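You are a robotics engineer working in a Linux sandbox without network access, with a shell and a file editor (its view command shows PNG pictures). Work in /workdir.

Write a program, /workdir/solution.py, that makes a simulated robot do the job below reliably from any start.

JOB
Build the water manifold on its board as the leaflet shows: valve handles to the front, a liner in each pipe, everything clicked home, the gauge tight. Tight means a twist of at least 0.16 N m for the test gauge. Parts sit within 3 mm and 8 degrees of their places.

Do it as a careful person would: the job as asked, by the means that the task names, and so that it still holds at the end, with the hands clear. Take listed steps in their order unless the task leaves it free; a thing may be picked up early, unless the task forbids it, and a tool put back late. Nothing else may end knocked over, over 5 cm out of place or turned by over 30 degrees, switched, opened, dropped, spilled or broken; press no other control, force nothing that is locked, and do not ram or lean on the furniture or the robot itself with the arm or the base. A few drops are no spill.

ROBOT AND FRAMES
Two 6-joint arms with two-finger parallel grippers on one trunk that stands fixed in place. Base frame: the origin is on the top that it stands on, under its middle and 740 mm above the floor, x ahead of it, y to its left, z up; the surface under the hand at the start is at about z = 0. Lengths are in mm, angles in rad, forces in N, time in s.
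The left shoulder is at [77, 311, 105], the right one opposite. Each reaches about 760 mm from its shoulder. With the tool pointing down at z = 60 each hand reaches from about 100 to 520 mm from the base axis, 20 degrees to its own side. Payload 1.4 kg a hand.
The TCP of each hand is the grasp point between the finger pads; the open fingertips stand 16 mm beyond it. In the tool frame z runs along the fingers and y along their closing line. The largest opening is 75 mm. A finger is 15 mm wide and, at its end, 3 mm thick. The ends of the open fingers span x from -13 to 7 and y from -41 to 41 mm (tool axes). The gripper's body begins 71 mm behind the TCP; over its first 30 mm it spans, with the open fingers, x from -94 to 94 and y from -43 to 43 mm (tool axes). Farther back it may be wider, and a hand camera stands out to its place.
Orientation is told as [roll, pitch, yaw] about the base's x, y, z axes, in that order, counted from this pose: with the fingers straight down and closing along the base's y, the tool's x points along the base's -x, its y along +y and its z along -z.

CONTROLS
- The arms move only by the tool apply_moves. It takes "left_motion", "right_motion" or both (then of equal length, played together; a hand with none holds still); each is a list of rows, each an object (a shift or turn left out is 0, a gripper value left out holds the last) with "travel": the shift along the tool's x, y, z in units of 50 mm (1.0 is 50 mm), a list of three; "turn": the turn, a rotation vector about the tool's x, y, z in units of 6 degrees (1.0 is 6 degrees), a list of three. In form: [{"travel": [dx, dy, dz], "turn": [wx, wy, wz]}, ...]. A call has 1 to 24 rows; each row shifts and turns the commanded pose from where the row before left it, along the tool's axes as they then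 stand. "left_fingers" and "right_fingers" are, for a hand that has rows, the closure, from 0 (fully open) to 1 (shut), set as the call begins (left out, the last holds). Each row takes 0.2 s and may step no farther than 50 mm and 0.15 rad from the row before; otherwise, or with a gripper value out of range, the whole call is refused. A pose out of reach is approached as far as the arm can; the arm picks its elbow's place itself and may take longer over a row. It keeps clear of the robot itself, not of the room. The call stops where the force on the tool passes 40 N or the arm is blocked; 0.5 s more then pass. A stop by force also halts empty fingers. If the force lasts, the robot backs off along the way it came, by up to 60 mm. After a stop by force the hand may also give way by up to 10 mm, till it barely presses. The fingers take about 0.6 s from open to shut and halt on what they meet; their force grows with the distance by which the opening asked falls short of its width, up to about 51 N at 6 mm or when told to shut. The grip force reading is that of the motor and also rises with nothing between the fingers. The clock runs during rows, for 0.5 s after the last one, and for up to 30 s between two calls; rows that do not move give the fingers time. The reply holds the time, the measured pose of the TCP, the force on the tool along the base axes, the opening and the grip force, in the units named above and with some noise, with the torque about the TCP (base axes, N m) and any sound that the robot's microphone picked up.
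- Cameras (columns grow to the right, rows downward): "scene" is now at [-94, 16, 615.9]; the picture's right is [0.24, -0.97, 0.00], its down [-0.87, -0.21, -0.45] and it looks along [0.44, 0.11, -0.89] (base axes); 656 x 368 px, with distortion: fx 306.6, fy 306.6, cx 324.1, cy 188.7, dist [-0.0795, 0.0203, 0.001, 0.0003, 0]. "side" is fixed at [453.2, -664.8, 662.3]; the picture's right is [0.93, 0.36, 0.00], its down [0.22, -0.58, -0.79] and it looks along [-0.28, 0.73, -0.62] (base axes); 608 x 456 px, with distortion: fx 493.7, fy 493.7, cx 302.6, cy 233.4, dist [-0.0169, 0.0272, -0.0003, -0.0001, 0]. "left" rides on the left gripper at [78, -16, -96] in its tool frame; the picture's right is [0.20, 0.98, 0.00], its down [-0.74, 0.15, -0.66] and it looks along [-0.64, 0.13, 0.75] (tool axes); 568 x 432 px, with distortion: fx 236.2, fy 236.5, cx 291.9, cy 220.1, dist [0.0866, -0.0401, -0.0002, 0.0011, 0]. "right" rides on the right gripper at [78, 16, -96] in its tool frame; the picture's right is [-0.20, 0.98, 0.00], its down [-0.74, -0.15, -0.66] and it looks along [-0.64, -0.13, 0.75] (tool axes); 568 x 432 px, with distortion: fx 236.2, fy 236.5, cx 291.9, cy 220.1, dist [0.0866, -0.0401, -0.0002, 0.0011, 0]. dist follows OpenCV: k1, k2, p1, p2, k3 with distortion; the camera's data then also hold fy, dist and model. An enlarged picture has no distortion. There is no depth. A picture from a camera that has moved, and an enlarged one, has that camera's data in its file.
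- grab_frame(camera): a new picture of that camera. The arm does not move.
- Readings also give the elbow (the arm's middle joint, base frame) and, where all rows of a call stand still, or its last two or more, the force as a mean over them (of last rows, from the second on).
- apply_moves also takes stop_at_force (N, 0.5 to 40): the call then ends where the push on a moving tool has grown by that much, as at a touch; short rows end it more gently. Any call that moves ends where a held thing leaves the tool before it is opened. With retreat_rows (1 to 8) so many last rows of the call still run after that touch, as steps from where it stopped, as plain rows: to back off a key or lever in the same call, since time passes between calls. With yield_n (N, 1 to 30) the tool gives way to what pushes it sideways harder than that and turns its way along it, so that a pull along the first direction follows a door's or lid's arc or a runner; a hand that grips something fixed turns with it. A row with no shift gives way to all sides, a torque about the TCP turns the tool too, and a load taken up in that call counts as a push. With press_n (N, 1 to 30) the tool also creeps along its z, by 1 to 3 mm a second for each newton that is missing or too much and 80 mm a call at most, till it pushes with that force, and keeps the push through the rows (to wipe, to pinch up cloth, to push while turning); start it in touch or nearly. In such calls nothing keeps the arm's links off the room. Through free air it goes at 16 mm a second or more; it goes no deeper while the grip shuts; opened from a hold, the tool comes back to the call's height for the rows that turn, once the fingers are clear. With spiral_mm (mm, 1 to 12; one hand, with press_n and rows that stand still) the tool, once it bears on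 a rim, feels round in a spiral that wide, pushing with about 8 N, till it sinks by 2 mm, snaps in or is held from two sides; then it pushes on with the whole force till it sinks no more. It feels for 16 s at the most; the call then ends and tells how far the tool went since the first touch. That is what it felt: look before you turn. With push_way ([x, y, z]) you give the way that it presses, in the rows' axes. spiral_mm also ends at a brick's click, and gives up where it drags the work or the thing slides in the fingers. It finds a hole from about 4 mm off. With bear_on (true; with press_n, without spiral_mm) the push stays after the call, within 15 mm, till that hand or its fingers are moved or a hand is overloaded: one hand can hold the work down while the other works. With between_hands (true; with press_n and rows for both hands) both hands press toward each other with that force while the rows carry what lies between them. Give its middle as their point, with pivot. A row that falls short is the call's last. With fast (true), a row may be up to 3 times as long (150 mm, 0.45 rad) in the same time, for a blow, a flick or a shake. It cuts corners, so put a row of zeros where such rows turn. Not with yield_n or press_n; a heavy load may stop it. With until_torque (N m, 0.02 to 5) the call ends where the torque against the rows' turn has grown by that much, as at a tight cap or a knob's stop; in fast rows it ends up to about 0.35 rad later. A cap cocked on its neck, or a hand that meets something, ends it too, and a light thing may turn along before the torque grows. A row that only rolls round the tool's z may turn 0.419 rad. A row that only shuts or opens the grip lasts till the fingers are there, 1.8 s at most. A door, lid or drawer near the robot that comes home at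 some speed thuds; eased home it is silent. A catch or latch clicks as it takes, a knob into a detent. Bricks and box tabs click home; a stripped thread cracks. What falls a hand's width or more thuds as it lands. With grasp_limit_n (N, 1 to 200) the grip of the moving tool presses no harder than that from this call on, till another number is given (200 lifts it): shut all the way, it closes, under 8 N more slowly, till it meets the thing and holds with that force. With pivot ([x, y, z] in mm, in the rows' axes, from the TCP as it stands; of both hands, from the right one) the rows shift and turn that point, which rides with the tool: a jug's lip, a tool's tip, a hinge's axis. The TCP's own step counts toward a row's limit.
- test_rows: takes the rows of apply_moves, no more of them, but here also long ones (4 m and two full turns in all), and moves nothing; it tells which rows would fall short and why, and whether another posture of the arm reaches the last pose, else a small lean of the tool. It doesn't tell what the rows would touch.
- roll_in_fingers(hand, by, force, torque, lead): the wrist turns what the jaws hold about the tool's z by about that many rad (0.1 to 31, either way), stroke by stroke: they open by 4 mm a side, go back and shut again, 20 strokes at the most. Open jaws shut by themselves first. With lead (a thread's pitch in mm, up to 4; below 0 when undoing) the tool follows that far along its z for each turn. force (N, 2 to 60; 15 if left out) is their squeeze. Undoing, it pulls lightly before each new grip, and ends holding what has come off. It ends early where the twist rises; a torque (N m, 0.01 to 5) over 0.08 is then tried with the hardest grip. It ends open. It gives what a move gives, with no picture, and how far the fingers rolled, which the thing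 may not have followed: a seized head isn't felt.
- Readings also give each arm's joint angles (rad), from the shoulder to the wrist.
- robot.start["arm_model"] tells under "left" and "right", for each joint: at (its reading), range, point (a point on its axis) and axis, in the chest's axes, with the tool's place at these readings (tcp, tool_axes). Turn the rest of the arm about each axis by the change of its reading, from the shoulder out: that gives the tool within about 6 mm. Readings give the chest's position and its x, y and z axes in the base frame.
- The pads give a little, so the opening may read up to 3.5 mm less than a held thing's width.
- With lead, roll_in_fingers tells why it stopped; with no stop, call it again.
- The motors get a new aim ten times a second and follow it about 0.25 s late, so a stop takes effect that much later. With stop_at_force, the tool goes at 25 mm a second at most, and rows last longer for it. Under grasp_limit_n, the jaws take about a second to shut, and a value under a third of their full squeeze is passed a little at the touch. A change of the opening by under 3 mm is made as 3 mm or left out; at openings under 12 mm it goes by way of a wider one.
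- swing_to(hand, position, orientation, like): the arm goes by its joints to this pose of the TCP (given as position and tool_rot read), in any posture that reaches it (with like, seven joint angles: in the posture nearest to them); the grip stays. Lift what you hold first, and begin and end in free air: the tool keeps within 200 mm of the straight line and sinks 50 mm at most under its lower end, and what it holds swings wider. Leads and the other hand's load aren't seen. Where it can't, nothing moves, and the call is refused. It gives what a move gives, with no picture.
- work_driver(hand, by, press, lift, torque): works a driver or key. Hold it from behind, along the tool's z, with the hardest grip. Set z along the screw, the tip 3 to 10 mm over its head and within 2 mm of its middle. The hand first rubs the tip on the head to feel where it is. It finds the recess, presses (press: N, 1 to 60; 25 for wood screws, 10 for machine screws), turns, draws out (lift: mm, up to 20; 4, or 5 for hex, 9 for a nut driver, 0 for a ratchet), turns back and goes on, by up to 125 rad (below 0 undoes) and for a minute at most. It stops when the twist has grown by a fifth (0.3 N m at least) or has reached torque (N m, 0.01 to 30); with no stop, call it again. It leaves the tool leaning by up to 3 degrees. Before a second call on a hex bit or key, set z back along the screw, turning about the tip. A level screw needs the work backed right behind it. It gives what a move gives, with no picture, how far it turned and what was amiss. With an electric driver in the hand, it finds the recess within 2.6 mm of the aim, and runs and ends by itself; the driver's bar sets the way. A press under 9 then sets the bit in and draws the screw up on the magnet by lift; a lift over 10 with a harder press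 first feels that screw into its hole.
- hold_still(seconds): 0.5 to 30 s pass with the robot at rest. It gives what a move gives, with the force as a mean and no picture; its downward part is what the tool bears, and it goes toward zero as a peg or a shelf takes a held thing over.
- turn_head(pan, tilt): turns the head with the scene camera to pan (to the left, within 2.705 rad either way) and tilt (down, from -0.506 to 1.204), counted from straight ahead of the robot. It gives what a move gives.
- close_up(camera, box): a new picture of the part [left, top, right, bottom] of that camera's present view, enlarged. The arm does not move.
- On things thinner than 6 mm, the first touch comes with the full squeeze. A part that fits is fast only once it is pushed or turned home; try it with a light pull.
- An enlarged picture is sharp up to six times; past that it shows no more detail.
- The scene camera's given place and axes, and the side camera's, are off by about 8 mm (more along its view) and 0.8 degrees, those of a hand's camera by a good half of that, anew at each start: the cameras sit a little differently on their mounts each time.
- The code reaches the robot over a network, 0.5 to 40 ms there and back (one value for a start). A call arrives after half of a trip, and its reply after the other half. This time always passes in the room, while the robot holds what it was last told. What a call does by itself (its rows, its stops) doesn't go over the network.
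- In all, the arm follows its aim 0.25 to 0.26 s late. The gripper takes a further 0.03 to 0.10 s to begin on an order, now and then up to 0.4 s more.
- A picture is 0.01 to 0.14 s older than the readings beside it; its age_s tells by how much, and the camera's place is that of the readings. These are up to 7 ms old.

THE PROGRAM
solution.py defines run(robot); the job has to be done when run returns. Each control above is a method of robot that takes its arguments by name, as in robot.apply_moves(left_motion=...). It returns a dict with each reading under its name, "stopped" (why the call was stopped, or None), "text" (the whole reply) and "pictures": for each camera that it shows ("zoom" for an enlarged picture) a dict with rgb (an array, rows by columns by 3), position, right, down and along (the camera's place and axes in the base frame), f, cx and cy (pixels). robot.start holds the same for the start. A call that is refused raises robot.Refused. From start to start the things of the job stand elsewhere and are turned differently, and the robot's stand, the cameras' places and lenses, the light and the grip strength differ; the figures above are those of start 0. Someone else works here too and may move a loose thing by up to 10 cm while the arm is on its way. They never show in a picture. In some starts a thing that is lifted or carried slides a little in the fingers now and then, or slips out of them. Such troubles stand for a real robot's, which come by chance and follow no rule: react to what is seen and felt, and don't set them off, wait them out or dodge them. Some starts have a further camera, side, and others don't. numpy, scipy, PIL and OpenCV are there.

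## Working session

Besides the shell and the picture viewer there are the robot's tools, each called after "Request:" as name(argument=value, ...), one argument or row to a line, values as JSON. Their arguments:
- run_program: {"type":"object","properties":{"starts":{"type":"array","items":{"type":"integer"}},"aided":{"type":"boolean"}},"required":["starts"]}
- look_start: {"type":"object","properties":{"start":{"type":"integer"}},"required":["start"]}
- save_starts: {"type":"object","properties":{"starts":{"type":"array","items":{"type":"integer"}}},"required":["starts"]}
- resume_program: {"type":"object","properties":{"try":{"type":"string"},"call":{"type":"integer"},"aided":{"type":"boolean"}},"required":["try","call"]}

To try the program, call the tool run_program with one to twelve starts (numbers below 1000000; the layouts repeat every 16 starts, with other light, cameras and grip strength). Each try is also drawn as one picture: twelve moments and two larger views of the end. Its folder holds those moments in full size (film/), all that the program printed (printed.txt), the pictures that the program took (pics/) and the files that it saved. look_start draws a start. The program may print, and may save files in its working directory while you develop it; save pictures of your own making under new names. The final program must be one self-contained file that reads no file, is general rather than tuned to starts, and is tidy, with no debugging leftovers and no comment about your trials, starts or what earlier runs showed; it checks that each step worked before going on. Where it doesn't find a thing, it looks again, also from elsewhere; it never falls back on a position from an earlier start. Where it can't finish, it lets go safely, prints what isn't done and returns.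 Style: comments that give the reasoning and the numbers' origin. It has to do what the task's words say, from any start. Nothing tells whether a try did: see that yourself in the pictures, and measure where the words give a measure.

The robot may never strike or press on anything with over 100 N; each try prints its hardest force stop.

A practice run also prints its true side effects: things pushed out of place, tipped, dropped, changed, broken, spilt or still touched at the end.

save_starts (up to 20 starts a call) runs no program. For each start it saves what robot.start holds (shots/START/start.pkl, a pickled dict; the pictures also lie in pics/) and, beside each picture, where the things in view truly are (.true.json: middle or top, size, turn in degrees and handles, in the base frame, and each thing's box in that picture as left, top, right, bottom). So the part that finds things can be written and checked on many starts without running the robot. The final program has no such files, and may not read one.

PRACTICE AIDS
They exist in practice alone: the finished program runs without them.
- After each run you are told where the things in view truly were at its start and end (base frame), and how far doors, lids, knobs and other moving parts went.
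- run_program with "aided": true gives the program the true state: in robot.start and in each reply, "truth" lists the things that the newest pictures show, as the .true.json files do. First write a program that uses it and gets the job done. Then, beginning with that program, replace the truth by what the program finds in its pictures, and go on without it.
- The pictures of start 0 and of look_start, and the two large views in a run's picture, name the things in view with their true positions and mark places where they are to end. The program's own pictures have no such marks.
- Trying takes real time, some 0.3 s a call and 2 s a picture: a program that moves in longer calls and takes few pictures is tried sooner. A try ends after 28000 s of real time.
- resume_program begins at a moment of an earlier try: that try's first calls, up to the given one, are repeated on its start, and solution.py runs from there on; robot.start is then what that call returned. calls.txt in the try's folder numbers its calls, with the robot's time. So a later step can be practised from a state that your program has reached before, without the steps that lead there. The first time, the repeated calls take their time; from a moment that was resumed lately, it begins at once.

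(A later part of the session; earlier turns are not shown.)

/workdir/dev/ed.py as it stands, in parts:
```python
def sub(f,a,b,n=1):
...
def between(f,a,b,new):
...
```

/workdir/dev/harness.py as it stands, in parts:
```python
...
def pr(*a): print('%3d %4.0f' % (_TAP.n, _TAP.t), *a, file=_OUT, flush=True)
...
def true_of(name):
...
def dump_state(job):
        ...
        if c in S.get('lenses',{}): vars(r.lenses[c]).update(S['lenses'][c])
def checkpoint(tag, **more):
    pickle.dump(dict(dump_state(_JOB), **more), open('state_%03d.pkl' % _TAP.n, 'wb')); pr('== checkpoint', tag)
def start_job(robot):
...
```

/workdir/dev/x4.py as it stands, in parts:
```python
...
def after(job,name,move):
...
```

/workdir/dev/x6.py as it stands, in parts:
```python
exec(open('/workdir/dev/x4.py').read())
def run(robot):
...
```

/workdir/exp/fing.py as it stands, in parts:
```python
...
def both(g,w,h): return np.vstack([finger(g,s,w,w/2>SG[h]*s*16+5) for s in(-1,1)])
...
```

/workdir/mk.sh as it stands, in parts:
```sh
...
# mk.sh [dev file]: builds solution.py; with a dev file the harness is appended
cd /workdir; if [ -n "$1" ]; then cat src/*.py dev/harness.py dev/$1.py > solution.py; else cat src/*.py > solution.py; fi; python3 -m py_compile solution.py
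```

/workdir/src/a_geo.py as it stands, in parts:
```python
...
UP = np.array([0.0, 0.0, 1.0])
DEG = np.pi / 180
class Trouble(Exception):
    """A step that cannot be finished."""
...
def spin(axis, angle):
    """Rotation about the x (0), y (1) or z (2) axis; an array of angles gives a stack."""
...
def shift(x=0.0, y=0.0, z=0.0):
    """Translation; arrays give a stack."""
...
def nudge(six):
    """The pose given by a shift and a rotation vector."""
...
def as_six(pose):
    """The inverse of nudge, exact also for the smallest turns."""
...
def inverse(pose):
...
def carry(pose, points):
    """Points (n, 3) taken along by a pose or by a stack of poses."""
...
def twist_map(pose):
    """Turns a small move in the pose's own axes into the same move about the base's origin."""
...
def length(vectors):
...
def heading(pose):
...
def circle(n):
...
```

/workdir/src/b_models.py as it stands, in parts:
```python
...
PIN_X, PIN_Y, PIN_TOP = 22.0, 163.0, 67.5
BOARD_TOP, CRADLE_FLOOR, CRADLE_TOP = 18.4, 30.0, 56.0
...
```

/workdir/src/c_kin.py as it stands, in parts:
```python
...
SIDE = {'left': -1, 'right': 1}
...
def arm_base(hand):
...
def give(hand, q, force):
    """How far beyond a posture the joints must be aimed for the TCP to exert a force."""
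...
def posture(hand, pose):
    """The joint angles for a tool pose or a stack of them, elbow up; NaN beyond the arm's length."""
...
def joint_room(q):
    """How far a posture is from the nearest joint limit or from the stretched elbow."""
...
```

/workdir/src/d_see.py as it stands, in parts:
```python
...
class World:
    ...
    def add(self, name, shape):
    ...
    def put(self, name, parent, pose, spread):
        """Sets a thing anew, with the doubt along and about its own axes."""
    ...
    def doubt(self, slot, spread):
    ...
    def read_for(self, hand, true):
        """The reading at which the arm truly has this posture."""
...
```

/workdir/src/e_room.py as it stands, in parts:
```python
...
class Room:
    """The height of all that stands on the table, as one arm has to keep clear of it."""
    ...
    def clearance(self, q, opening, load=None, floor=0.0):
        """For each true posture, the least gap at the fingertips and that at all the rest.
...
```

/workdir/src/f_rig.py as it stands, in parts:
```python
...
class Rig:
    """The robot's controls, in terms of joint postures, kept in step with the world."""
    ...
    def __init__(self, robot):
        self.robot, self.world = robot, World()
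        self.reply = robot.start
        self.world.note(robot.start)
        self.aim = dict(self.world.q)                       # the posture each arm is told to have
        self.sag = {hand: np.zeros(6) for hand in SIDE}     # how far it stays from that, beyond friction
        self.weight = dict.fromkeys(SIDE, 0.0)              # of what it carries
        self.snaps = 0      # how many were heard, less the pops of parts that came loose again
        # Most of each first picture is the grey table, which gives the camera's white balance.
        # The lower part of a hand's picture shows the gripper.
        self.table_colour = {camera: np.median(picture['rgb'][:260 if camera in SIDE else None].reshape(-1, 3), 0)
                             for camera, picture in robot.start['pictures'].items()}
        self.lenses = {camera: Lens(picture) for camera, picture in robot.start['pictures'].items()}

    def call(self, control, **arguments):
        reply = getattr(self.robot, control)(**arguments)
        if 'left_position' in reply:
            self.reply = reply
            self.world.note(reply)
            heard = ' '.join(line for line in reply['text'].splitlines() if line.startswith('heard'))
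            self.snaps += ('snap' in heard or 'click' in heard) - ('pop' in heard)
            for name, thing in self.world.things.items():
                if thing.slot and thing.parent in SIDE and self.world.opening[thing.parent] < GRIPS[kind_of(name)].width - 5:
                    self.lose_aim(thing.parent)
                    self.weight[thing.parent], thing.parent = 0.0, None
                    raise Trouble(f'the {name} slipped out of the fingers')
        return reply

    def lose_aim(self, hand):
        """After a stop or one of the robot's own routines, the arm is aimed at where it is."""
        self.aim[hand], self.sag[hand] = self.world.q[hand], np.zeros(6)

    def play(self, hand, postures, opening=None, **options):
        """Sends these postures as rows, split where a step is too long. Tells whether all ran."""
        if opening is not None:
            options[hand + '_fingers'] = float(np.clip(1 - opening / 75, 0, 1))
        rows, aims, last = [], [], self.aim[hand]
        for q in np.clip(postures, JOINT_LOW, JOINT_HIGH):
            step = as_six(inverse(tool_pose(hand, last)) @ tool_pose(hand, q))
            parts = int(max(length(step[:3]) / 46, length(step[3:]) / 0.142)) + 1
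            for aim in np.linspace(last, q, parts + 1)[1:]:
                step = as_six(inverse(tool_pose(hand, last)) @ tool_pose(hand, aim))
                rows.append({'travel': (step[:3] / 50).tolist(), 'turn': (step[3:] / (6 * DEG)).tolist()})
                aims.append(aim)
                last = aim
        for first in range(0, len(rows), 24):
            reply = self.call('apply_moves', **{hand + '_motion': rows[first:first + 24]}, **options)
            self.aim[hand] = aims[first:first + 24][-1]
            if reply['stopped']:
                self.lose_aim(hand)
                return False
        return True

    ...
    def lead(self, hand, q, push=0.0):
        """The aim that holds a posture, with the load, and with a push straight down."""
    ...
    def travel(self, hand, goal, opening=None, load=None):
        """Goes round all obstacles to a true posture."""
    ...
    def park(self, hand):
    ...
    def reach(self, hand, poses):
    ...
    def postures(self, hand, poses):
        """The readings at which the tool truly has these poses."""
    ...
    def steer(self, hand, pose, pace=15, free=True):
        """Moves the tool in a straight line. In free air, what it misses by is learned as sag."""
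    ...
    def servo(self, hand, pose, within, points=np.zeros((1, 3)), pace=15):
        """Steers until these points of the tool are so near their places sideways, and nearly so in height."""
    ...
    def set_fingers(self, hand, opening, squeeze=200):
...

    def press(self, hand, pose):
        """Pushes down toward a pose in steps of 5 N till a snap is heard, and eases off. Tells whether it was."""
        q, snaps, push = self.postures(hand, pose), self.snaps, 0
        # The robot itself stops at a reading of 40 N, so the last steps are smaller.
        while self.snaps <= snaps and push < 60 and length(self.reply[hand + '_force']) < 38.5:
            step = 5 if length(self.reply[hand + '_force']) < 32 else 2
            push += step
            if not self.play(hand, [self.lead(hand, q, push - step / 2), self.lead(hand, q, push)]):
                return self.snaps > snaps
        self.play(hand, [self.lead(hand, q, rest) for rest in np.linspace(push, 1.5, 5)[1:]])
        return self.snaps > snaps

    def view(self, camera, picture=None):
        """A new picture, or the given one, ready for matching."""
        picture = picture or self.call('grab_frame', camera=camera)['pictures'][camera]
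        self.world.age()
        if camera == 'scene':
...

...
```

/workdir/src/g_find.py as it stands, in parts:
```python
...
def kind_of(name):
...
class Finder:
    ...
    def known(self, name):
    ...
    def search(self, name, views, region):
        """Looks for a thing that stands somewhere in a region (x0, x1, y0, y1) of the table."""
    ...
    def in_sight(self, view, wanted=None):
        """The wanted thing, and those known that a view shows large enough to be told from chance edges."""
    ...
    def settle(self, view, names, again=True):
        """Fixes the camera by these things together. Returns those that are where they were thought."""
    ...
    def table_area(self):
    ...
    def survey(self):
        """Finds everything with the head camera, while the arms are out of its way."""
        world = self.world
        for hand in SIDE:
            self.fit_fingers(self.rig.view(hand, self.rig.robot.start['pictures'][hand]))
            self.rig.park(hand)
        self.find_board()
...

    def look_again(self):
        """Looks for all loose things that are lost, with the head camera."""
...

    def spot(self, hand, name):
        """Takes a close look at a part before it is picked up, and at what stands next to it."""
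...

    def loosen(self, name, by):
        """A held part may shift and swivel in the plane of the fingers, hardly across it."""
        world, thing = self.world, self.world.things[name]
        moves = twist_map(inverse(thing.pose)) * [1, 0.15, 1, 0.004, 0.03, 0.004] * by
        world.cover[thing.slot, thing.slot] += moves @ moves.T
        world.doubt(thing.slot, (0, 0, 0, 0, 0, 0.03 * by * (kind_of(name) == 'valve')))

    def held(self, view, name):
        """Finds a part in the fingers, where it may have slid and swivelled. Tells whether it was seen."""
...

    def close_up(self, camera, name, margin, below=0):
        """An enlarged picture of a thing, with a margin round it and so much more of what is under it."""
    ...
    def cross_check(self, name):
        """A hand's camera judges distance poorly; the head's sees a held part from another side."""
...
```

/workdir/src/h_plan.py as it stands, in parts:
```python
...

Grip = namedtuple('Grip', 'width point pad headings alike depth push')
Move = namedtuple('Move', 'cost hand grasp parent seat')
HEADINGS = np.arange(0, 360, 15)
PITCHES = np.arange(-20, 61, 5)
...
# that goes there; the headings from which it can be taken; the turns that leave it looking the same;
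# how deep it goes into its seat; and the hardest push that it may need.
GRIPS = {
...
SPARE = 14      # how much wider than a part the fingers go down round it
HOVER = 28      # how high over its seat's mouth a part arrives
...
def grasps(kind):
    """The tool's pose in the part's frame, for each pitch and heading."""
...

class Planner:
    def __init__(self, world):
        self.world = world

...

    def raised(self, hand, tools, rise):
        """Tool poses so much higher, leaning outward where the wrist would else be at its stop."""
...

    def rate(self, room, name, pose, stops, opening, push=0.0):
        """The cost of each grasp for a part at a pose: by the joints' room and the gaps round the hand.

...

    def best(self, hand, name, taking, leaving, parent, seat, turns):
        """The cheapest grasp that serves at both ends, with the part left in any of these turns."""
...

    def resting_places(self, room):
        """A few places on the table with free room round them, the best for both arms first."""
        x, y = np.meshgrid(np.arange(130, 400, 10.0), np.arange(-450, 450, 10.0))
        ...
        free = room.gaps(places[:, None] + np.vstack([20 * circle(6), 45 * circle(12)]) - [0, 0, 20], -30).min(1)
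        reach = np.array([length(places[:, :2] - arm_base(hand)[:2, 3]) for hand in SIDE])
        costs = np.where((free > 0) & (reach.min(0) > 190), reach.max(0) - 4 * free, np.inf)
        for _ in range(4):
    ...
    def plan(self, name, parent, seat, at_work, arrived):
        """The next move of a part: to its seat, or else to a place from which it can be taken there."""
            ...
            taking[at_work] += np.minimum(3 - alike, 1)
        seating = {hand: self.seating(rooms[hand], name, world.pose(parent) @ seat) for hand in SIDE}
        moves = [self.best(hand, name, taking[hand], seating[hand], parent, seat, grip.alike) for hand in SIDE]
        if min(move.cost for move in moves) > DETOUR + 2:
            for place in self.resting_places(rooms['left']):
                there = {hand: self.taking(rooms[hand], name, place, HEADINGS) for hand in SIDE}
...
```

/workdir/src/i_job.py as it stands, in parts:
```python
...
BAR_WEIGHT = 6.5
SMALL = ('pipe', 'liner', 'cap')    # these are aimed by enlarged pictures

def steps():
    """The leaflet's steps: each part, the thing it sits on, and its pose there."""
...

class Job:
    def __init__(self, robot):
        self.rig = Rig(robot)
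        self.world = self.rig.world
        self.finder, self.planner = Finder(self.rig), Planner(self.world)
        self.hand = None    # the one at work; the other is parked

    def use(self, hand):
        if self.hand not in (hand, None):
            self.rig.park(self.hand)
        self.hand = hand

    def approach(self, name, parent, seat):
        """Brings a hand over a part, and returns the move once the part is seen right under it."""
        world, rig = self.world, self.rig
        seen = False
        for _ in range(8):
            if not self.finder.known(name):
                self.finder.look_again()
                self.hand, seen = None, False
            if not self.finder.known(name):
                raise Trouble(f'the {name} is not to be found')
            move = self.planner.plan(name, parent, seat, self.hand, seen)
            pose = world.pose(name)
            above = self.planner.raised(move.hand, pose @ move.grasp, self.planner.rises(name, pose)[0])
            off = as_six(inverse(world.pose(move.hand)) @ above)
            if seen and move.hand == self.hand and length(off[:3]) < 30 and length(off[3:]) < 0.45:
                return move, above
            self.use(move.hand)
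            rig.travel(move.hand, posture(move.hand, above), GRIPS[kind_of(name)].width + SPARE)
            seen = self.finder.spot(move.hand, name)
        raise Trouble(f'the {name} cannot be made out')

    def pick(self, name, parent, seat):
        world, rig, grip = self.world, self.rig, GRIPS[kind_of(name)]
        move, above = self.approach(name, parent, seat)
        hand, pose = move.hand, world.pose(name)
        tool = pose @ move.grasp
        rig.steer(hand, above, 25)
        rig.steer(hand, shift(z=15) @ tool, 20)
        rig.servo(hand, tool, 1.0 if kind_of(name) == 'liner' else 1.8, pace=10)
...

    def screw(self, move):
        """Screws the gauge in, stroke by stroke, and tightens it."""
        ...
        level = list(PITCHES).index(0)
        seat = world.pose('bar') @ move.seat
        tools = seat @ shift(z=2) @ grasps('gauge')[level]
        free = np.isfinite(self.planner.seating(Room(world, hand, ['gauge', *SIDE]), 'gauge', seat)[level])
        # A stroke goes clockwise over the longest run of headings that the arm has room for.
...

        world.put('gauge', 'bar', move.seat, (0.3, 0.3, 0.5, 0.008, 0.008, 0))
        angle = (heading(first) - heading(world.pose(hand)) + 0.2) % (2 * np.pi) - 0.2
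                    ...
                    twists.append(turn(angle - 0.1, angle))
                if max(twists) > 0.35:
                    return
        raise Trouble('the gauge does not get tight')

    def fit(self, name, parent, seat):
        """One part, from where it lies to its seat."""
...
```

```bash
cd /workdir; sed -n '/^527/,$p' runs/028_start0/out.txt | cut -c1-200 | head -40; python3 dev/show.py 028 2 535 537
```

```text
527  702    fit right strain 1.8 pipe rack 98/95/95; liner rack 96/97/97; red cap 100/75/90; white liner 72/88/80; white cap 30/65/92
527  702 plan white liner right 2.06 pitch 25 white pipe true@527 [285.0, -211.0, 18.0] yaw -90.0 tilt 0 z [8.0, 28.0] est [ 287.6 -217.6   18.1]
528  704    steer r [ 285. -218.   97.] miss [ 0.4 -1.6  1.4] [-1. -3.  1.] sag [ 3.  5. -8.  6.  1.  4.] F [0.7, 1.6, 2.2]  
529  705    steer r [ 285. -218.   52.] miss [-1.6  1.3 -0.1] [-0.  9. -3.] sag [-2.  2. -5.  0.  1. -2.] F [-0.8, -2.2, -0.9]  
530  706    steer r [ 285. -218.   37.] miss [ 0.9 -0.8 -0.1] [-3.  3.  4.] sag [ 1. -2. -2. -1.  1.  3.] F [2.6, 3.2, 2.5]  
531  707    steer r [ 285. -218.   37.] miss [-0.   0.4  0.7] [-0. -5.  4.] sag [-1.  1. -3. -0.  1.  5.] F [2.5, 0.1, -0.1]  
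533  709    steer r [ 285. -218.   62.] miss [ 0.4 -0.8 -1.3] [ 0. -4. -2.] sag [ 1.  2. -8.  6.  1.  6.] F [-0.6, 0.7, -2.0]  
534  711    steer r [ 285. -218.  109.] miss [-0.9  0.9  1.1] [ 3.  0. -3.] sag [-1.  4. -6.  3.  0.  1.] F [-3.1, -0.4, -4.3]  
535  711    fit right strain 3.2 white liner 71/70/77
535  711    fit right strain 2.6 white liner 73/71/81
535  711    fit right strain 1.8 white liner 92/33/94
535  711    fit right strain 2.2 white liner 90/25/84
535  711    fit right strain 2.1 white liner 73/73/81
535  711 picked white liner width 13.4
535  711 == checkpoint white liner picked
537  715    fit right strain 2.2 board 27/87/95; bar 17/81/30; gauge 52/83/97; first clamp 44/47/91; red valve 85/70/63; red pipe 59/68/61; blue valve 89/78/67; blue pipe 60/51/75; white valve 67/82/6
537  715    fit right strain 2.0 board 27/86/95; bar 17/81/30; gauge 52/81/97; first clamp 44/47/91; red valve 85/71/63; red pipe 59/68/61; blue valve 89/78/67; blue pipe 60/50/75; white valve 67/82/6
537  715    fit right strain 3.7 orange pipe 50/36/72
537  715    fit right strain 0.5 white liner 70/59/66
537  715    fit right strain 1.4 white liner 72/60/81
537  715    fit right strain 1.5 white liner 74/47/73
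537  715    fit right strain 0.7 white liner 71/60/82
537  715    fit right strain 3.0 white liner 73/40/80
537  715 sight off [   6.2   -2.7   45.9   64.  -235.1   -3.2] true@537 [258.0, 82.0, 229.0] yaw -46.0 tilt 8 z [218.0, 241.0] est [265.   77.2 228. ]
537  715 Traceback (most recent call last):
  File "solution.py", line 2070, in run
    for st in todo: _NAME[0]=st[0]; after(job,st[0],job.fit(*st))
                                                    ~~~~~~~^^^^^
  File "solution.py", line 1935, in fit
    self.enter(name, move)
    ~~~~~~~~~~^^^^^^^^^^^^
  File "solution.py", line 1843, in enter
    rig.servo(hand, shift(*aside) @ self.over(name, move, mouth + 5), 1.5, self.foot(name))
    ~~~~~~~~~^^^^^^^^^^^^^^^^^^^^^^^^^^^^^^^^^^^^^^^^^^^^^^^^^^^^^^^^^^^^^^^^^^^^^^^^^^^^^^
  File "solution.py", line 1252, in servo
    self.steer(hand, pose, pace)
    ~~~~~~~~~~^^^^^^^^^^^^^^^^^^
  File "solution.py", line 2026, in _s
    r = _steer(s, hand, pose, *a, **k); T = s.world.pose(hand)
  File "solution.py", line 1245, in steer
```

View /workdir/view/m.png

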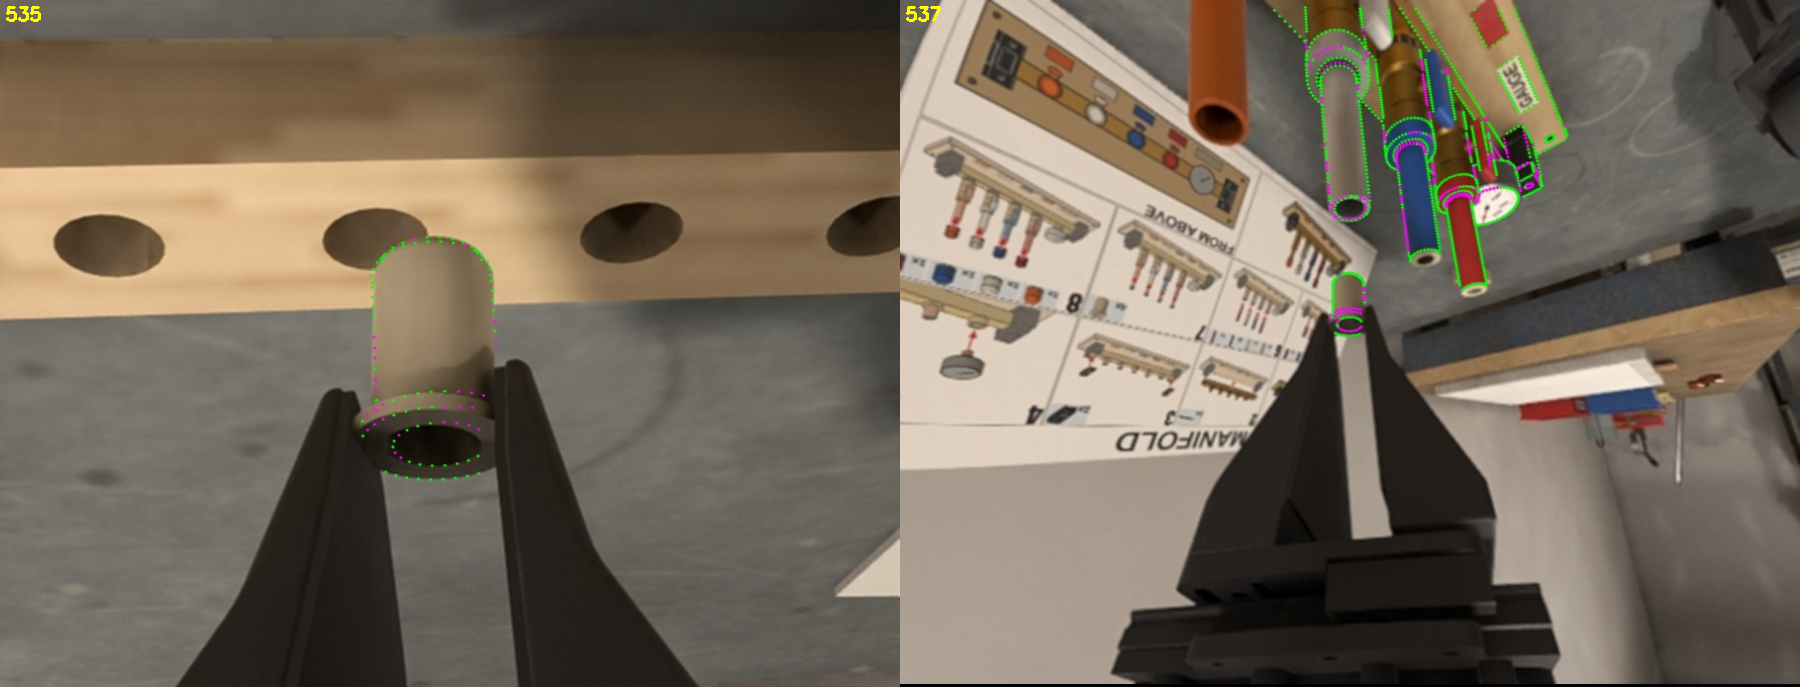

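```bash
cd /workdir; export OMP_NUM_THREADS=1; cp -r src /tmp/src_028; python3 - <<'EOF'
exec(open('dev/ed.py').read())
# ---- finder
sub('src/g_find.py','''        moves = twist_map(inverse(thing.pose)) * [1, 0.15, 1, 0.004, 0.03, 0.004] * by
''','''        # A liner hangs by its thin flange, which lets it rock every way.
        turns = (0.04, 0.06, 0.04) if kind_of(name) == 'liner' else (0.004, 0.03, 0.004)
        pads = shift(GRIPS[kind_of(name)].pad[0], 0, GRIPS[kind_of(name)].pad[1])
        moves = twist_map(inverse(thing.pose) @ pads) * [1, 0.15, 1, *turns] * by
''')
sub('src/g_find.py','''    def held(self, view, name):''','''    def shake(self, name):
        """Valves and pipes have a degree or so of play in their seats, and lean anew when touched."""
        if kind_of(name) in ('valve', 'pipe'):
            play = 0.012 if kind_of(name) == 'pipe' else 0.005
            self.world.doubt(self.world.things[name].slot, (0, 0, 0, play, play, 0))

    def held(self, view, name):''')
# ---- planner
between('src/h_plan.py',"Grip = namedtuple","HEADINGS =",'''Grip = namedtuple('Grip', 'width point pad headings alike depth push tilt')
# A move takes a part to a seat on its parent. Of the part's tilt in the fingers, a share is made up for.
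Move = namedtuple('Move', 'cost hand grasp parent seat share', defaults=[1.0])
''')
between('src/h_plan.py',"# how deep it goes","SPARE =",'''# how deep it goes into its seat; the hardest push that it may need; and the tilt at which it still enters.
GRIPS = {
    'bar': Grip(26, (0, -4, 15.5), (0, 3), (90, 270), (0,), CRADLE_TOP - CRADLE_FLOOR, 10, 0.01),
    'clamp': Grip(24, (0, 0, 10), (0.5, 9), (0, 180), (0, 180), PIN_TOP - CRADLE_TOP, 35, 0.02),
    'gauge': Grip(50, (0, 0, 38), (0, 0), HEADINGS, HEADINGS, 10.5, 5, 0.02),
    'valve': Grip(26, (0, 0, 55), (-1, 0), (330, 345, 0, 15, 30), (0,), 20, 35, 0.02),
    'pipe': Grip(15.6, (0, 0, 70), (-1, 0), HEADINGS, HEADINGS, 21, 35, 0.03),
    'liner': Grip(15.2, (0, 0, 18.9), (1.5, 10.5), HEADINGS, HEADINGS, 18.1, 0, 0.14),
    'cap': Grip(25, (0, 0, 20), (-1, 3), HEADINGS, HEADINGS, 22, 35, 0.03),
}
''')
sub('src/h_plan.py','''class Planner:
''','''def tilt_in_fingers(held, grasp):
    """The turn about a held part's foot that would bring it back to the tilt of the planned grasp."""
    return as_six(inverse(held) @ inverse(grasp)) * [0, 0, 0, 1, 1, 0]


class Planner:
''')
between('src/h_plan.py',"    def rate(","    def best(",'''    def rate(self, room, tools, stops, opening, push=0.0, spare=1.0):
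        """The cost of each tool pose, by the joints' room and the gaps round the hand.

        Each stop is a rise over the pose and the floor that the hand has to clear there.
        """
        hand, costs = room.hand, np.zeros(tools.shape[:-2])
        for rise, floor in stops:
            true = posture(hand, self.raised(hand, tools, rise) if floor else shift(z=rise) @ tools)
            live = np.isfinite(costs) & (joint_room(true) > -0.1)
            costs[~live] = np.inf
            if not live.any():
                break
            true = true[live]
            read = self.world.read_for(hand, true)
            slack = joint_room(read) - 0.035 * spare
            if push and rise == stops[0][0]:
                slack = np.minimum(slack, joint_room(read + give(hand, read, -push * UP)) + 0.03 * (1 - spare))
            tips, rest = room.clearance(true, opening, None, floor)
            gap = np.minimum(tips - 2 * spare, rest - 4 * spare)
            cost = 0.5 * np.exp(-np.maximum(slack, 0) / 0.04) + 1.5 * np.exp(-np.maximum(gap, 0) / 4)
            cost += abs(true[:, 4:] - [np.pi / 2, 0]) @ [0.2, 0.05]
            costs[live] += np.where((slack > 0) & (gap > 0), cost, np.inf)
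        return costs

    def taking(self, room, name, pose, headings=None):
        look, lift = self.rises(name, pose)
        stops = [(3, 0), (25, 0), (look, Room.LOOSE_TOP), (lift, Room.LOOSE_TOP)]
        grip = GRIPS[kind_of(name)]
        costs = self.rate(room, pose @ grasps(kind_of(name)), stops, grip.width + SPARE)
        if kind_of(name) == 'valve':    # its turn shows best with the handle toward the camera
            costs += 0.6 * np.sin(HEADINGS * DEG) ** 2
        return np.where(np.isin(HEADINGS, grip.headings if headings is None else headings), costs, np.inf)

    def seating(self, room, name, tools, spare=1.0):
        grip = GRIPS[kind_of(name)]
        stops = [(11 if kind_of(name) == 'liner' else 4, 0), (grip.depth + 8, 0), (grip.depth + HOVER, 1)]
        # A pitched hand pushes with its weak wrist, and its camera sees the seat from the side.
        pitch = np.arccos(np.clip(-tools[..., 2, 2], -1, 1)) / DEG
        costs = self.rate(room, tools, stops, grip.width + 10, grip.push, spare) + (pitch / 25) ** 2
        return np.where((kind_of(name) == 'gauge') & (pitch > 3) & (spare == 1), np.inf, costs)

''')
sub('src/h_plan.py',"self.seating(rooms[hand], name, world.pose(parent) @ seat) for hand in SIDE}","self.seating(rooms[hand], name, world.pose(parent) @ seat @ grasps(kind_of(name))) for hand in SIDE}")
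s=open('src/h_plan.py').read()+'''
    def aim(self, name, move, turns):
        """Fits a move to the way that the part now lies in the fingers. None if the arm cannot follow it."""
        world, grip = self.world, GRIPS[kind_of(name)]
        room, tool = Room(world, move.hand, [name, *SIDE]), world.pose(move.hand)
        held = inverse(tool) @ world.pose(name)
        tilt, shares = tilt_in_fingers(held, move.grasp), np.linspace(1, 0, 5)
        seats = move.seat @ spin(2, np.array(turns) * DEG)
        tools = world.pose(move.parent) @ seats[:, None] @ inverse(np.array([held @ nudge(tilt * (1 - share)) for share in shares]))
        if move.parent == 'table':
            costs = self.rate(room, tools, [(3, 0), (25, 0), (80, Room.LOOSE_TOP)], grip.width + 12, 0, 0.3)
        else:
            costs = self.seating(room, name, tools, 0.3)
        left = (1 - shares) * length(tilt) / grip.tilt
        costs += np.where(left <= 1, 3 * left ** 2, np.inf) + 0.3 * (np.array(turns) > 0)[:, None]
        turn, share = np.unravel_index(costs.argmin(), costs.shape)
        return move._replace(seat=seats[turn], share=shares[share]) if np.isfinite(costs.min()) else None

    def rest(self, name, move):
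        """A move that stands the held part on the table, to be taken anew."""
        for place in self.resting_places(Room(self.world, move.hand, [name, *SIDE]), [move.hand]):
            aimed = self.aim(name, move._replace(parent='table', seat=place), HEADINGS)
            if aimed:
                return aimed
        raise Trouble(f'there is nowhere to set the {name} down')
'''
open('src/h_plan.py','w').write(s)
sub('src/h_plan.py','''    def resting_places(self, room):
        """A few places on the table with free room round them, the best for both arms first."""''','''    def resting_places(self, room, hands):
        """A few places on the table with free room round them, the best for these arms first."""''')
sub('src/h_plan.py',"arm_base(hand)[:2, 3]) for hand in SIDE])\n        costs = np.where((free > 0) & (reach.min(0) > 190), reach.max(0) - 4 * free, np.inf)","arm_base(hand)[:2, 3]) for hand in hands])\n        costs = np.where((free > 0) & (reach.min(0) > 190), abs(reach.max(0) - 280) - 4 * free, np.inf)")
sub('src/h_plan.py',"self.resting_places(rooms['left']):","self.resting_places(rooms['left'], SIDE):")
# ---- rig
between('src/f_rig.py',"    def lose_aim(","    def play(",'''    def lose_aim(self, hand):
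        """After a stop, the arm is aimed at about where it is."""
        self.aim[hand], self.sag[hand] = self.world.q[hand], np.zeros(6)
        self.stopped.add(hand)

    def find_aim(self, hand):
        """Rows count from the aim, so it has to be known exactly: a swing to the present pose sets it."""
        self.stopped.discard(hand)
        q, reply = self.world.q[hand], self.reply
        self.call('swing_to', hand=hand, position=list(reply[hand + '_position']),
                  orientation=list(reply[hand + '_tool_rot']), like=list(reply[hand + '_joint angles']))
        self.aim[hand], self.sag[hand] = q, np.zeros(6)

''')
sub('src/f_rig.py',"        self.snaps = 0      # how many were heard, less the pops of parts that came loose again\n","        self.stopped = set()                                # the arms whose aim is only roughly known\n        self.snaps = self.pops = 0                          # how often a part was heard to go home, or come loose\n")
sub('src/f_rig.py',"            self.snaps += ('snap' in heard or 'click' in heard) - ('pop' in heard)\n","            self.snaps += 'snap' in heard or 'click' in heard\n            self.pops += 'pop' in heard\n")
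sub('src/f_rig.py',"        world = self.world\n        route = Room","        world = self.world\n        if hand in self.stopped:\n            self.find_aim(hand)\n        route = Room")
between('src/f_rig.py',"    def press(","    def view(",'''    def press(self, hand, pose, snaps):
        """Pushes down toward a pose in steps of 5 N till more snaps than so many are heard, and eases off."""
        q, push = self.postures(hand, pose), 0
        # The robot itself stops at a reading of 40 N, so the last steps are smaller.
        while self.snaps <= snaps and push < 60 and length(self.reply[hand + '_force']) < 38.5:
            step = 5 if length(self.reply[hand + '_force']) < 32 else 2
            push += step
            if not self.play(hand, [self.lead(hand, q, push - step / 2), self.lead(hand, q, push)]):
                return
        self.play(hand, [self.lead(hand, q, rest) for rest in np.linspace(push, 1.5, 5)[1:]])

''')
EOF
cat > /tmp/job_tail.py <<'EOF'
EOF
python3 - <<'EOF'
exec(open('/workdir/dev/ed.py').read())
between('src/i_job.py',"class Job:","    def screw(",'''class Job:
    def __init__(self, robot):
        self.rig = Rig(robot)
        self.world = self.rig.world
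        self.finder, self.planner = Finder(self.rig), Planner(self.world)
        self.hand = None    # the one at work; the other is parked
        self.move = None    # of the part in hand
        self.fast = set()   # the parts that were heard to snap home, and the gauge once tight

    def use(self, hand):
        if self.hand not in (hand, None):
            self.rig.park(self.hand)
        self.hand = hand

    def holds(self, name):
        return self.world.things[name].parent in SIDE

    def held(self, name):
        """A held part's pose in the tool."""
        return inverse(self.world.pose(self.hand)) @ self.world.pose(name)

    def seat(self):
        return self.world.pose(self.move.parent) @ self.move.seat

    def over(self, name, rise):
        """The tool's pose that has the held part so high over its seat."""
        held = self.held(name)
        left = tilt_in_fingers(held, self.move.grasp) * (1 - self.move.share)
        return self.seat() @ shift(z=rise) @ inverse(held @ nudge(left))

    def offset(self, name):
        """Where a part is thought to be, against its seat."""
        return as_six(inverse(self.seat()) @ self.world.pose(name))

    def foot(self, name):
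        """The lowest corners of a held part, in the tool."""
        corners = self.world.things[name].shape.corners()
        return carry(self.held(name), corners[corners[:, 2] < 2])

    def height(self, name):
        """How high the highest point of a held part's foot is over its seat."""
        return carry(inverse(self.seat()) @ self.world.pose(self.hand), self.foot(name))[:, 2].max()

    def approach(self, name, parent, seat):
        """Brings a hand over a part, and returns that pose once the part is seen right under it."""
        world, rig = self.world, self.rig
        seen = False
        for _ in range(6):
            if not self.finder.known(name):
                self.finder.look_again(name)
                self.hand, seen = None, False
            if not self.finder.known(name):
                raise Trouble(f'the {name} is not to be found')
            move = self.move = self.planner.plan(name, parent, seat, self.hand, seen)
            pose = world.pose(name)
            above = self.planner.raised(move.hand, pose @ move.grasp, self.planner.rises(name, pose)[0])
            off = as_six(inverse(world.pose(move.hand)) @ above)
            if seen and move.hand == self.hand and length(off[:3]) < 30 and length(off[3:]) < 0.45:
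                return above
            self.use(move.hand)
            rig.travel(move.hand, posture(move.hand, above), GRIPS[kind_of(name)].width + SPARE)
            seen = self.finder.spot(move.hand, name)
        raise Trouble(f'the {name} cannot be made out')

    def take(self, name, parent, seat):
        """Closes a hand on a part, and lifts it unless it stands in its seat already."""
        world, rig, grip = self.world, self.rig, GRIPS[kind_of(name)]
        above = self.approach(name, parent, seat)
        hand, pose, seated = self.hand, world.pose(name), world.things[name].parent == parent
        tool = pose @ self.move.grasp
        rig.steer(hand, above, 25)
        rig.steer(hand, shift(z=15) @ tool, 20)
        rig.servo(hand, tool, 0.7 if kind_of(name) == 'liner' else 1.8, pace=10)
        if not grip.width - 4 < rig.set_fingers(hand, 0) < grip.width + 2:
            raise Trouble(f'the fingers did not close on the {name}')
        # The flat fingers square the part up and centre it; only its place in their plane stays.
        off = as_six(inverse(world.pose(hand)) @ tool) * [1, 0, 1, 0, 1, 0]
        world.put(name, hand, nudge(off) @ inverse(self.move.grasp), (0, 0, 0, 0, 0, 0.12 * (kind_of(name) == 'valve')))
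        self.finder.loosen(name, 1.5)
        if seated and self.move.parent == parent:
            if len(grip.alike) > 1:
                turn = heading(inverse(world.pose(parent) @ seat) @ pose)
                step = 2 * np.pi / len(grip.alike)
                self.move = self.move._replace(seat=seat @ spin(2, step * round(turn / step)))
            return self.sight(name)
        rig.weight[hand] = BAR_WEIGHT * (name == 'bar')
        rig.steer(hand, shift(z=25) @ tool, 12)
        rig.servo(hand, self.planner.raised(hand, tool, self.planner.rises(name, pose)[1]), 6, pace=25)
        self.finder.held(self.finder.close_up(hand, name, 15) if kind_of(name) in SMALL else rig.view(hand), name)

    def sight(self, name, close=None):
        """Looks at the held part and its seat; failing that, in the other enlargement."""
        close = kind_of(name) in SMALL if close is None else close
        self.finder.shake(self.move.parent)
        if not (self.finder.sight(self.hand, name, close) or self.finder.sight(self.hand, name, not close)):
            raise Trouble(f'the {name} or its seat cannot be made out')

    def keep_aim(self, name):
        aimed = self.planner.aim(name, self.move, (0,))
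        if not aimed:
            raise Trouble(f'the {name} has shifted in the fingers')
        self.move = aimed

    def bring(self, name, rise):
        """Carries the held part over its seat, with room to spare should it slide, and looks at both."""
        load = self.world.things[name].shape, self.held(name)
        above = self.planner.raised(self.hand, self.over(name, rise), HOVER)
        self.rig.travel(self.hand, self.rig.reach(self.hand, above), load=load)
        self.sight(name, False)
        self.keep_aim(name)

    def enter(self, name):
        """Gets the held part's foot into its seat. Where it lands on the rim, it is lifted and aimed anew."""
        rig, hand, mouth = self.rig, self.hand, GRIPS[kind_of(name)].depth
        # A miss that the pictures do not show is searched for on a small circle.
        for aside in shift(*np.vstack([np.zeros((2, 3)), 1.3 * circle(6)[[0, 3, 1, 4, 2, 5]]]).T):
            rig.servo(hand, aside @ self.over(name, mouth + 5), 1.5, self.foot(name))
            self.sight(name)
            if kind_of(name) in SMALL:
                self.finder.cross_check(name)
            self.keep_aim(name)
            rig.servo(hand, aside @ self.over(name, mouth + 2.5), 0.6, self.foot(name))
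            for rise in (mouth - 3, mouth - 8):
                rig.steer(hand, aside @ self.over(name, rise), 4, free=False)
            if name == 'bar':
                # The cradles' end walls have no lead-in: an end that lands on one is slid off it.
                for along in (0, 4, -4, 0):
                    rig.steer(hand, shift(*along * self.seat()[:3, 1]) @ self.over(name, 14), 4, free=False)
            self.sight(name)
            if self.height(name) < mouth - (4.5 if name == 'bar' else 2.5):
                return
        raise Trouble(f'the {name} does not enter its seat')

    def lower(self, name):
        """Lowers the held part till it is home or holds the hand up. A liner falls the rest of the way."""
        lowest = 6 if kind_of(name) == 'liner' and self.move.parent != 'table' else -4
        for rise in np.arange(self.offset(name)[2] - 7, lowest - 5, -7):
            self.rig.steer(self.hand, self.over(name, max(rise, lowest)), 4, free=False)
            if self.offset(name)[2] > rise + 5:
                break

    def let_go(self, name):
        """Opens the fingers with the arm slack, and draws the hand up and clear."""
        world, rig, hand, kind = self.world, self.rig, self.hand, kind_of(name)
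        rig.weight[hand] = 0.0
        rig.play(hand, [rig.lead(hand, world.q[hand], 0.5)] * 2)
        proud = kind in SNAPS and name not in self.fast and self.move.parent != 'table'
        world.put(name, self.move.parent, self.move.seat @ shift(z=proud * max(0, self.offset(name)[2])),
                  (0.4, 0.4, 2, 0.008, 0.008, 0.1 * (kind == 'valve')))
        for touched in (name, name, self.move.parent):
            self.finder.shake(touched)
        rig.set_fingers(hand, GRIPS[kind].width + 12)
        top = carry(world.pose(name), world.things[name].shape.corners())[:, 2].max()
        tool = world.pose(hand)
        rig.steer(hand, shift(z=12) @ tool, 8)
        rig.steer(hand, self.planner.raised(hand, tool, max(top, Room.LOOSE_TOP) + 30 - tool[2, 3]), 20)

''')
sub('src/i_job.py',"def screw(self, move):","def screw(self):")
sub('src/i_job.py',"        seat = world.pose('bar') @ move.seat\n","        seat = self.seat()\n")
sub('src/i_job.py',"'gauge', seat)[level])","'gauge', seat @ grasps('gauge')[level]))")
sub('src/i_job.py',"world.put('gauge', 'bar', move.seat,","world.put('gauge', 'bar', self.move.seat,")
sub('src/i_job.py',"                if max(twists) > 0.35:\n                    return\n","                if max(twists) > 0.35:\n                    return self.fast.add('gauge')\n")
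sub('src/i_job.py',"SMALL = (","SNAPS = ('clamp', 'valve', 'pipe', 'cap')\nSMALL = (")
between('src/i_job.py',"    def fit(self",None,'''    def is_home(self, name):
        """Looks at a part that was let go. Half the allowed offsets leave room for the look's own error."""
        view = self.finder.close_up(self.hand, name, 10, 30) if kind_of(name) in SMALL else self.rig.view(self.hand)
        if not (name in self.finder.settle(view, self.finder.in_sight(view, name)) or name in self.fast):
            self.world.things[name].parent = None
            return False
        off = self.offset(name)
        if kind_of(name) in SNAPS:
            return name in self.fast and abs(off[5]) < 4 * DEG
        return name == 'gauge' or abs(off[2]) < 1.5

    def advance(self, name, parent, seat, misses):
        """Takes a part on by one move, from wherever it is. Tells whether it is then home."""
        kind = kind_of(name)
        if not self.holds(name):
            self.take(name, parent, seat)
        snaps = self.rig.snaps
        if self.move.parent == 'table' or self.height(name) > GRIPS[kind].depth or length(self.offset(name)[:2]) > 8:
            turns = GRIPS[kind].alike
            self.move = (misses < 2 and self.planner.aim(name, self.move, turns)) or self.planner.rest(name, self.move)
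            if self.move.parent == 'table':
                self.bring(name, 15)
                self.lower(name)
                self.let_go(name)
                self.world.doubt(self.world.things[name].slot, (2, 2, 0, 0, 0, 0))
                return False
            self.bring(name, GRIPS[kind].depth)
            self.enter(name)
        if name == 'gauge':
            self.screw()
        else:
            self.lower(name)
            if kind in SNAPS and name not in self.fast:
                self.rig.press(self.hand, self.over(name, 0), snaps)
                if self.rig.snaps > snaps:
                    self.fast.add(name)
        self.let_go(name)
        return self.is_home(name)

    def back_off(self, name):
        """After a failure the hand goes straight up till it is clear, with the part if it holds it."""
        world, rig, hand = self.world, self.rig, self.hand
        if self.holds(name) and name in self.fast:
            return self.let_go(name)
        load = (world.things[name].shape, self.held(name)) if self.holds(name) else None
        if not load:
            rig.set_fingers(hand, max(world.opening[hand], GRIPS[kind_of(name)].width + SPARE))
        rises = np.arange(0, 130, 10)
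        poses = self.planner.raised(hand, np.array([world.pose(hand)] * len(rises)), rises)
        true = posture(hand, poses)
        within = np.flatnonzero(joint_room(true) > 0)
        if len(within):
            gaps = np.minimum(*Room(world, hand).clearance(true[within], world.opening[hand], load, Room.LOOSE_TOP))
            rig.servo(hand, poses[within[np.minimum(gaps, 12).argmax()]], 4, pace=10)

    def fit(self, name, parent, seat):
        """One part, from where it lies to its seat. A part that keeps missing is set down and taken anew."""
        misses = 0
        for _ in range(10):
            try:
                if self.advance(name, parent, seat, misses):
                    return
                misses = 0
            except self.troubles as trouble:
                print(f'Trying again: {trouble}.')
                misses = (misses + 1) * self.holds(name)
                self.calmly(self.back_off, name)
        raise Trouble(f'the {name} could not be fitted')

    def calmly(self, action, *arguments):
        """Does what can be done of an action that only clears up."""
        try:
            if self.hand:
                action(*arguments)
        except self.troubles as trouble:
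            print(f'While clearing up: {trouble}.')
''')
sub('src/i_job.py',"        self.fast = set()","        self.troubles = Trouble, robot.Refused, np.linalg.LinAlgError\n        self.fast = set()")
between('src/g_find.py',"    def look_again(","    def spot(",'''    def look_again(self, name):
        """Looks for a lost thing with the head camera, and for the other loose things with it."""
        for hand in SIDE:
            self.rig.park(hand)
        whole, tiles = self.tiles()
        for other in {name, *self.LOOSE}:
            if not self.known(other):
                self.search(other, [whole] if other == 'bar' else tiles, self.table_area())

''')
open('/workdir/dev/x4.py','w').write('''def off(name):
    o=_JOB.offset(name); return 'off %s'%((o*[1,1,1,1e3,1e3,1e3]).round(1))
def wrapm(cls,m,after):
    f=getattr(cls,m)
    def g(s,*a,**k):
        r=f(s,*a,**k); after(r,*a); return r
    setattr(cls,m,g)
def print(*a): pr('PRINT',*a)
def hold(name):
    return 'hold %s'%((as_six(_JOB.move.grasp@_JOB.held(name))*[1,1,1,1/DEG,1/DEG,1/DEG]).round(1))
wrapm(Job,'take',lambda r,name,*a:(pr('picked',name,'width',_JOB.world.opening[_JOB.hand],hold(name)),checkpoint(name+' picked',name=name)))
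wrapm(Job,'sight',lambda r,name,*c:pr('sight',off(name),hold(name),true_of(name)))
wrapm(Finder,'cross_check',lambda r,name:pr('cross',off(name),true_of(name),true_of(_JOB.move.parent)))
wrapm(Job,'lower',lambda r,name:pr('lowered',off(name)))
wrapm(Planner,'aim',lambda r,name,m,t:(r is None or r.share<1 or not np.allclose(r.seat,m.seat)) and pr('aim',r and (r.parent,r.share,round(heading(inverse(m.seat)@r.seat)/DEG))))
wrapm(Job,'is_home',lambda r,name:pr('HOME' if r else 'NOT HOME',name,off(name) if _JOB.finder.known(name) else '',true_of(name)))
wrapm(Job,'fit',lambda r,name,*a:checkpoint(name+' done',name=name,done=1))
wrapm(Job,'back_off',lambda r,name:checkpoint(name+' backed off',name=name))
wrapm(Finder,'survey',lambda r:checkpoint('survey'))
_play=Rig.play; _PRESS=[0]
def _pl(s,hand,*a,**k):
    r=_play(s,hand,*a,**k)
    if _PRESS[0]: pr('  push',s.reply[hand+'_force'],s.reply[hand+'_wrist_torque'],(s.world.pose(hand)[:3,3]-_PRESS[0][0][:3,3]).round(1))
    return r
Rig.play=_pl; _press=Rig.press
def _pr(s,hand,pose,n):
    _PRESS[0]=(pose,) if PUSHLOG else 0
    try: r=_press(s,hand,pose,n)
    finally: _PRESS[0]=0
    pr('pressed',s.snaps-n); return r
Rig.press=_pr
_tinit=Trouble.__init__
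VERB=0; LAST=20; PUSHLOG=1
def run(robot):
    job,S=start_job(robot); todo=list(steps())[:LAST]
    try:
        if not S: job.finder.survey()
        elif 'name' in S: todo=todo[[t[0] for t in todo].index(S['name'])+('done' in S or 'move' not in S):]
        for st in todo: job.fit(*st)
    except Exception: pr(traceback.format_exc())
''')
sub('dev/harness.py',"pickle.dump(dict(dump_state(_JOB), **more)","pickle.dump(dict(dump_state(_JOB), move=_JOB.move and tuple(_JOB.move), fast=set(_JOB.fast), stopped=set(_JOB.rig.stopped), **more)")
sub('dev/harness.py',"def checkpoint(","    if S.get('move'): job.move=Move(*S['move'])\n    job.fast=set(S.get('fast',())); r.stopped=set(S.get('stopped',()))\ndef checkpoint(")
EOF
./res.sh x4 028 535 "VERB=1"
```

```text
537:537 715.5 s grab_frame
```

Request:
resume_program(
  try="028_start0",
  call=535,
  aided=true,
)

```text
start 0: the program crashed; ended at 711 s after 0 calls; force stops 0; side effects: pm liner3 is still touched; picture: runs/029_start0/film.png
truly, at the start (base frame, mm): brass manifold bar middle [364.0, 159.0, 26.0], turned -93.0 degrees; pipe liner middle [285.0, -127.0, 18.0], turned -90.0 degrees; pipe liner middle [285.0, -169.0, 18.0], turned -90.0 degrees; pipe liner middle [285.0, -211.0, 18.0], turned -90.0 degrees; pipe liner middle [285.0, -253.0, 18.0], turned -90.0 degrees; saddle clamp middle [401.0, 497.0, 9.0], turned -92.0 degrees; saddle clamp middle [385.0, 432.0, 9.0], turned -81.0 degrees; test gauge middle [390.0, 565.0, 31.0], turned -90.0 degrees; red ball valve middle [264.0, 380.0, 33.0], turned -116.0 degrees; blue ball valve middle [109.0, 454.0, 33.0], turned -70.0 degrees; white ball valve middle [277.0, 471.0, 33.0], turned -81.0 degrees; orange ball valve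 middle [161.0, 371.0, 33.0], turned -114.0 degrees; red pipe length middle [360.0, -169.0, 48.0], turned -90.0 degrees; blue pipe length middle [360.0, -253.0, 48.0], turned -90.0 degrees; white pipe length middle [360.0, -127.0, 48.0], turned -90.0 degrees; orange pipe length middle [360.0, -211.0, 48.0], turned -90.0 degrees
truly, at the end (base frame, mm): brass manifold bar middle [255.0, 145.0, 56.0], turned -90.0 degrees; pipe liner middle [255.0, 199.0, 182.0], turned -46.0 degrees; pipe liner middle [255.0, 141.0, 182.0], turned -59.0 degrees; pipe liner middle [284.0, -210.0, 91.0], turned -91.0 degrees; pipe liner middle [285.0, -253.0, 18.0], turned -90.0 degrees; saddle clamp middle [255.0, 308.0, 65.0], turned -90.0 degrees; saddle clamp middle [255.0, -18.0, 65.0], turned -90.0 degrees; test gauge middle [255.0, 257.0, 81.0], turned -166.0 degrees; red ball valve middle [249.0, 198.0, 94.0], turned -91.0 degrees; blue ball valve middle [249.0, 141.0, 94.0], turned -89.0 degrees; white ball valve middle [249.0, 85.0, 94.0], turned -91.0 degrees; orange ball valve middle [249.0, 29.0, 94.0], turned -89.0 degrees; red pipe length middle [255.0, 198.0, 148.0], turned -45.0 degrees; blue pipe length middle [255.0, 141.0, 148.0], turned -44.0 degrees; white pipe length middle [255.0, 84.0, 148.0], turned -60.0 degrees; orange pipe length middle [256.0, 30.0, 148.0], turned -44.0 degrees
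Traceback (most recent call last):
  File "solution.py", line 2209, in run
    for st in todo: job.fit(*st)
                    ~~~~~~~^^^^^
  File "solution.py", line 2176, in g
    r=f(s,*a,**k); after(r,*a); return r
  File "solution.py", line 2063, in fit
    if self.advance(name, parent, seat, misses):
       ~~~~~~~~~~~~^^^^^^^^^^^^^^^^^^^^^^^^^^^^
  File "solution.py", line 2022, in advance
    self.move = (misses < 2 and self.planner.aim(name, self.move, turns)) or self.planner.rest(name, self.move)
                                ~~~~~~~~~~~~~~~~^^^^^^^^^^^^^^^^^^^^^^^^
  File "solution.py", line 2176, in g
    r=f(s,*a,**k); after(r,*a); return r
                   ~~~~~^^^^^^
  File "solution.py", line 2185, in <lambda>
    wrapm(Planner,'aim',lambda r,name,m,t:(r is None or r.share<1 or not np.allclose(r.seat,m.seat)) and pr('aim',r and (r.parent,r.share,round(heading(inverse(m.seat)@r.seat)/DEG))))
                                                                                                         ~~^^^^^^^^^^^^^^^^^^^^^^^^^^^^^^^^^^^^^^^^^^^^^^^^^^^^^^^^^^^^^^^^^^^^^^^^^^^
  File "solution.py", line 2085, in pr
    def pr(*a): print('%3d %4.0f' % (_TAP.n, _TAP.t), *a, file=_OUT, flush=True)
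                ~~~~~^^^^^^^^^^^^^^^^^^^^^^^^^^^^^^^^^^^^^^^^^^^^^^^^^^^^^^^^^^^
TypeError: print() got an unexpected keyword argument 'file'

During handling of the above exception, another exception occurred:

Traceback (most recent call last):
  File "solution.py", line 2210, in run
    except Exception: pr(traceback.format_exc())
                      ~~^^^^^^^^^^^^^^^^^^^^^^^^
  File "solution.py", line 2085, in pr
    def pr(*a): print('%3d %4.0f' % (_TAP.n, _TAP.t), *a, file=_OUT, flush=True)
                ~~~~~^^^^^^^^^^^^^^^^^^^^^^^^^^^^^^^^^^^^^^^^^^^^^^^^^^^^^^^^^^^
TypeError: print() got an unexpected keyword argument 'file'
```

```bash
cd /workdir; cat > o.sh <<'EOF'
#!/bin/bash
# o.sh run [width]: the log without the fine print
grep -v "  fit \|  steer \|checkpoint" $(ls -d /workdir/runs/$1* | head -1)/out.txt | sed 's/true@[0-9]* //g; s/\.0\([], ]\)/\1/g; s/  */ /g; s/\[ /[/g' | cut -c1-${2:-190}
EOF
chmod +x o.sh; ./o.sh 029
```

```text
(no output)
```

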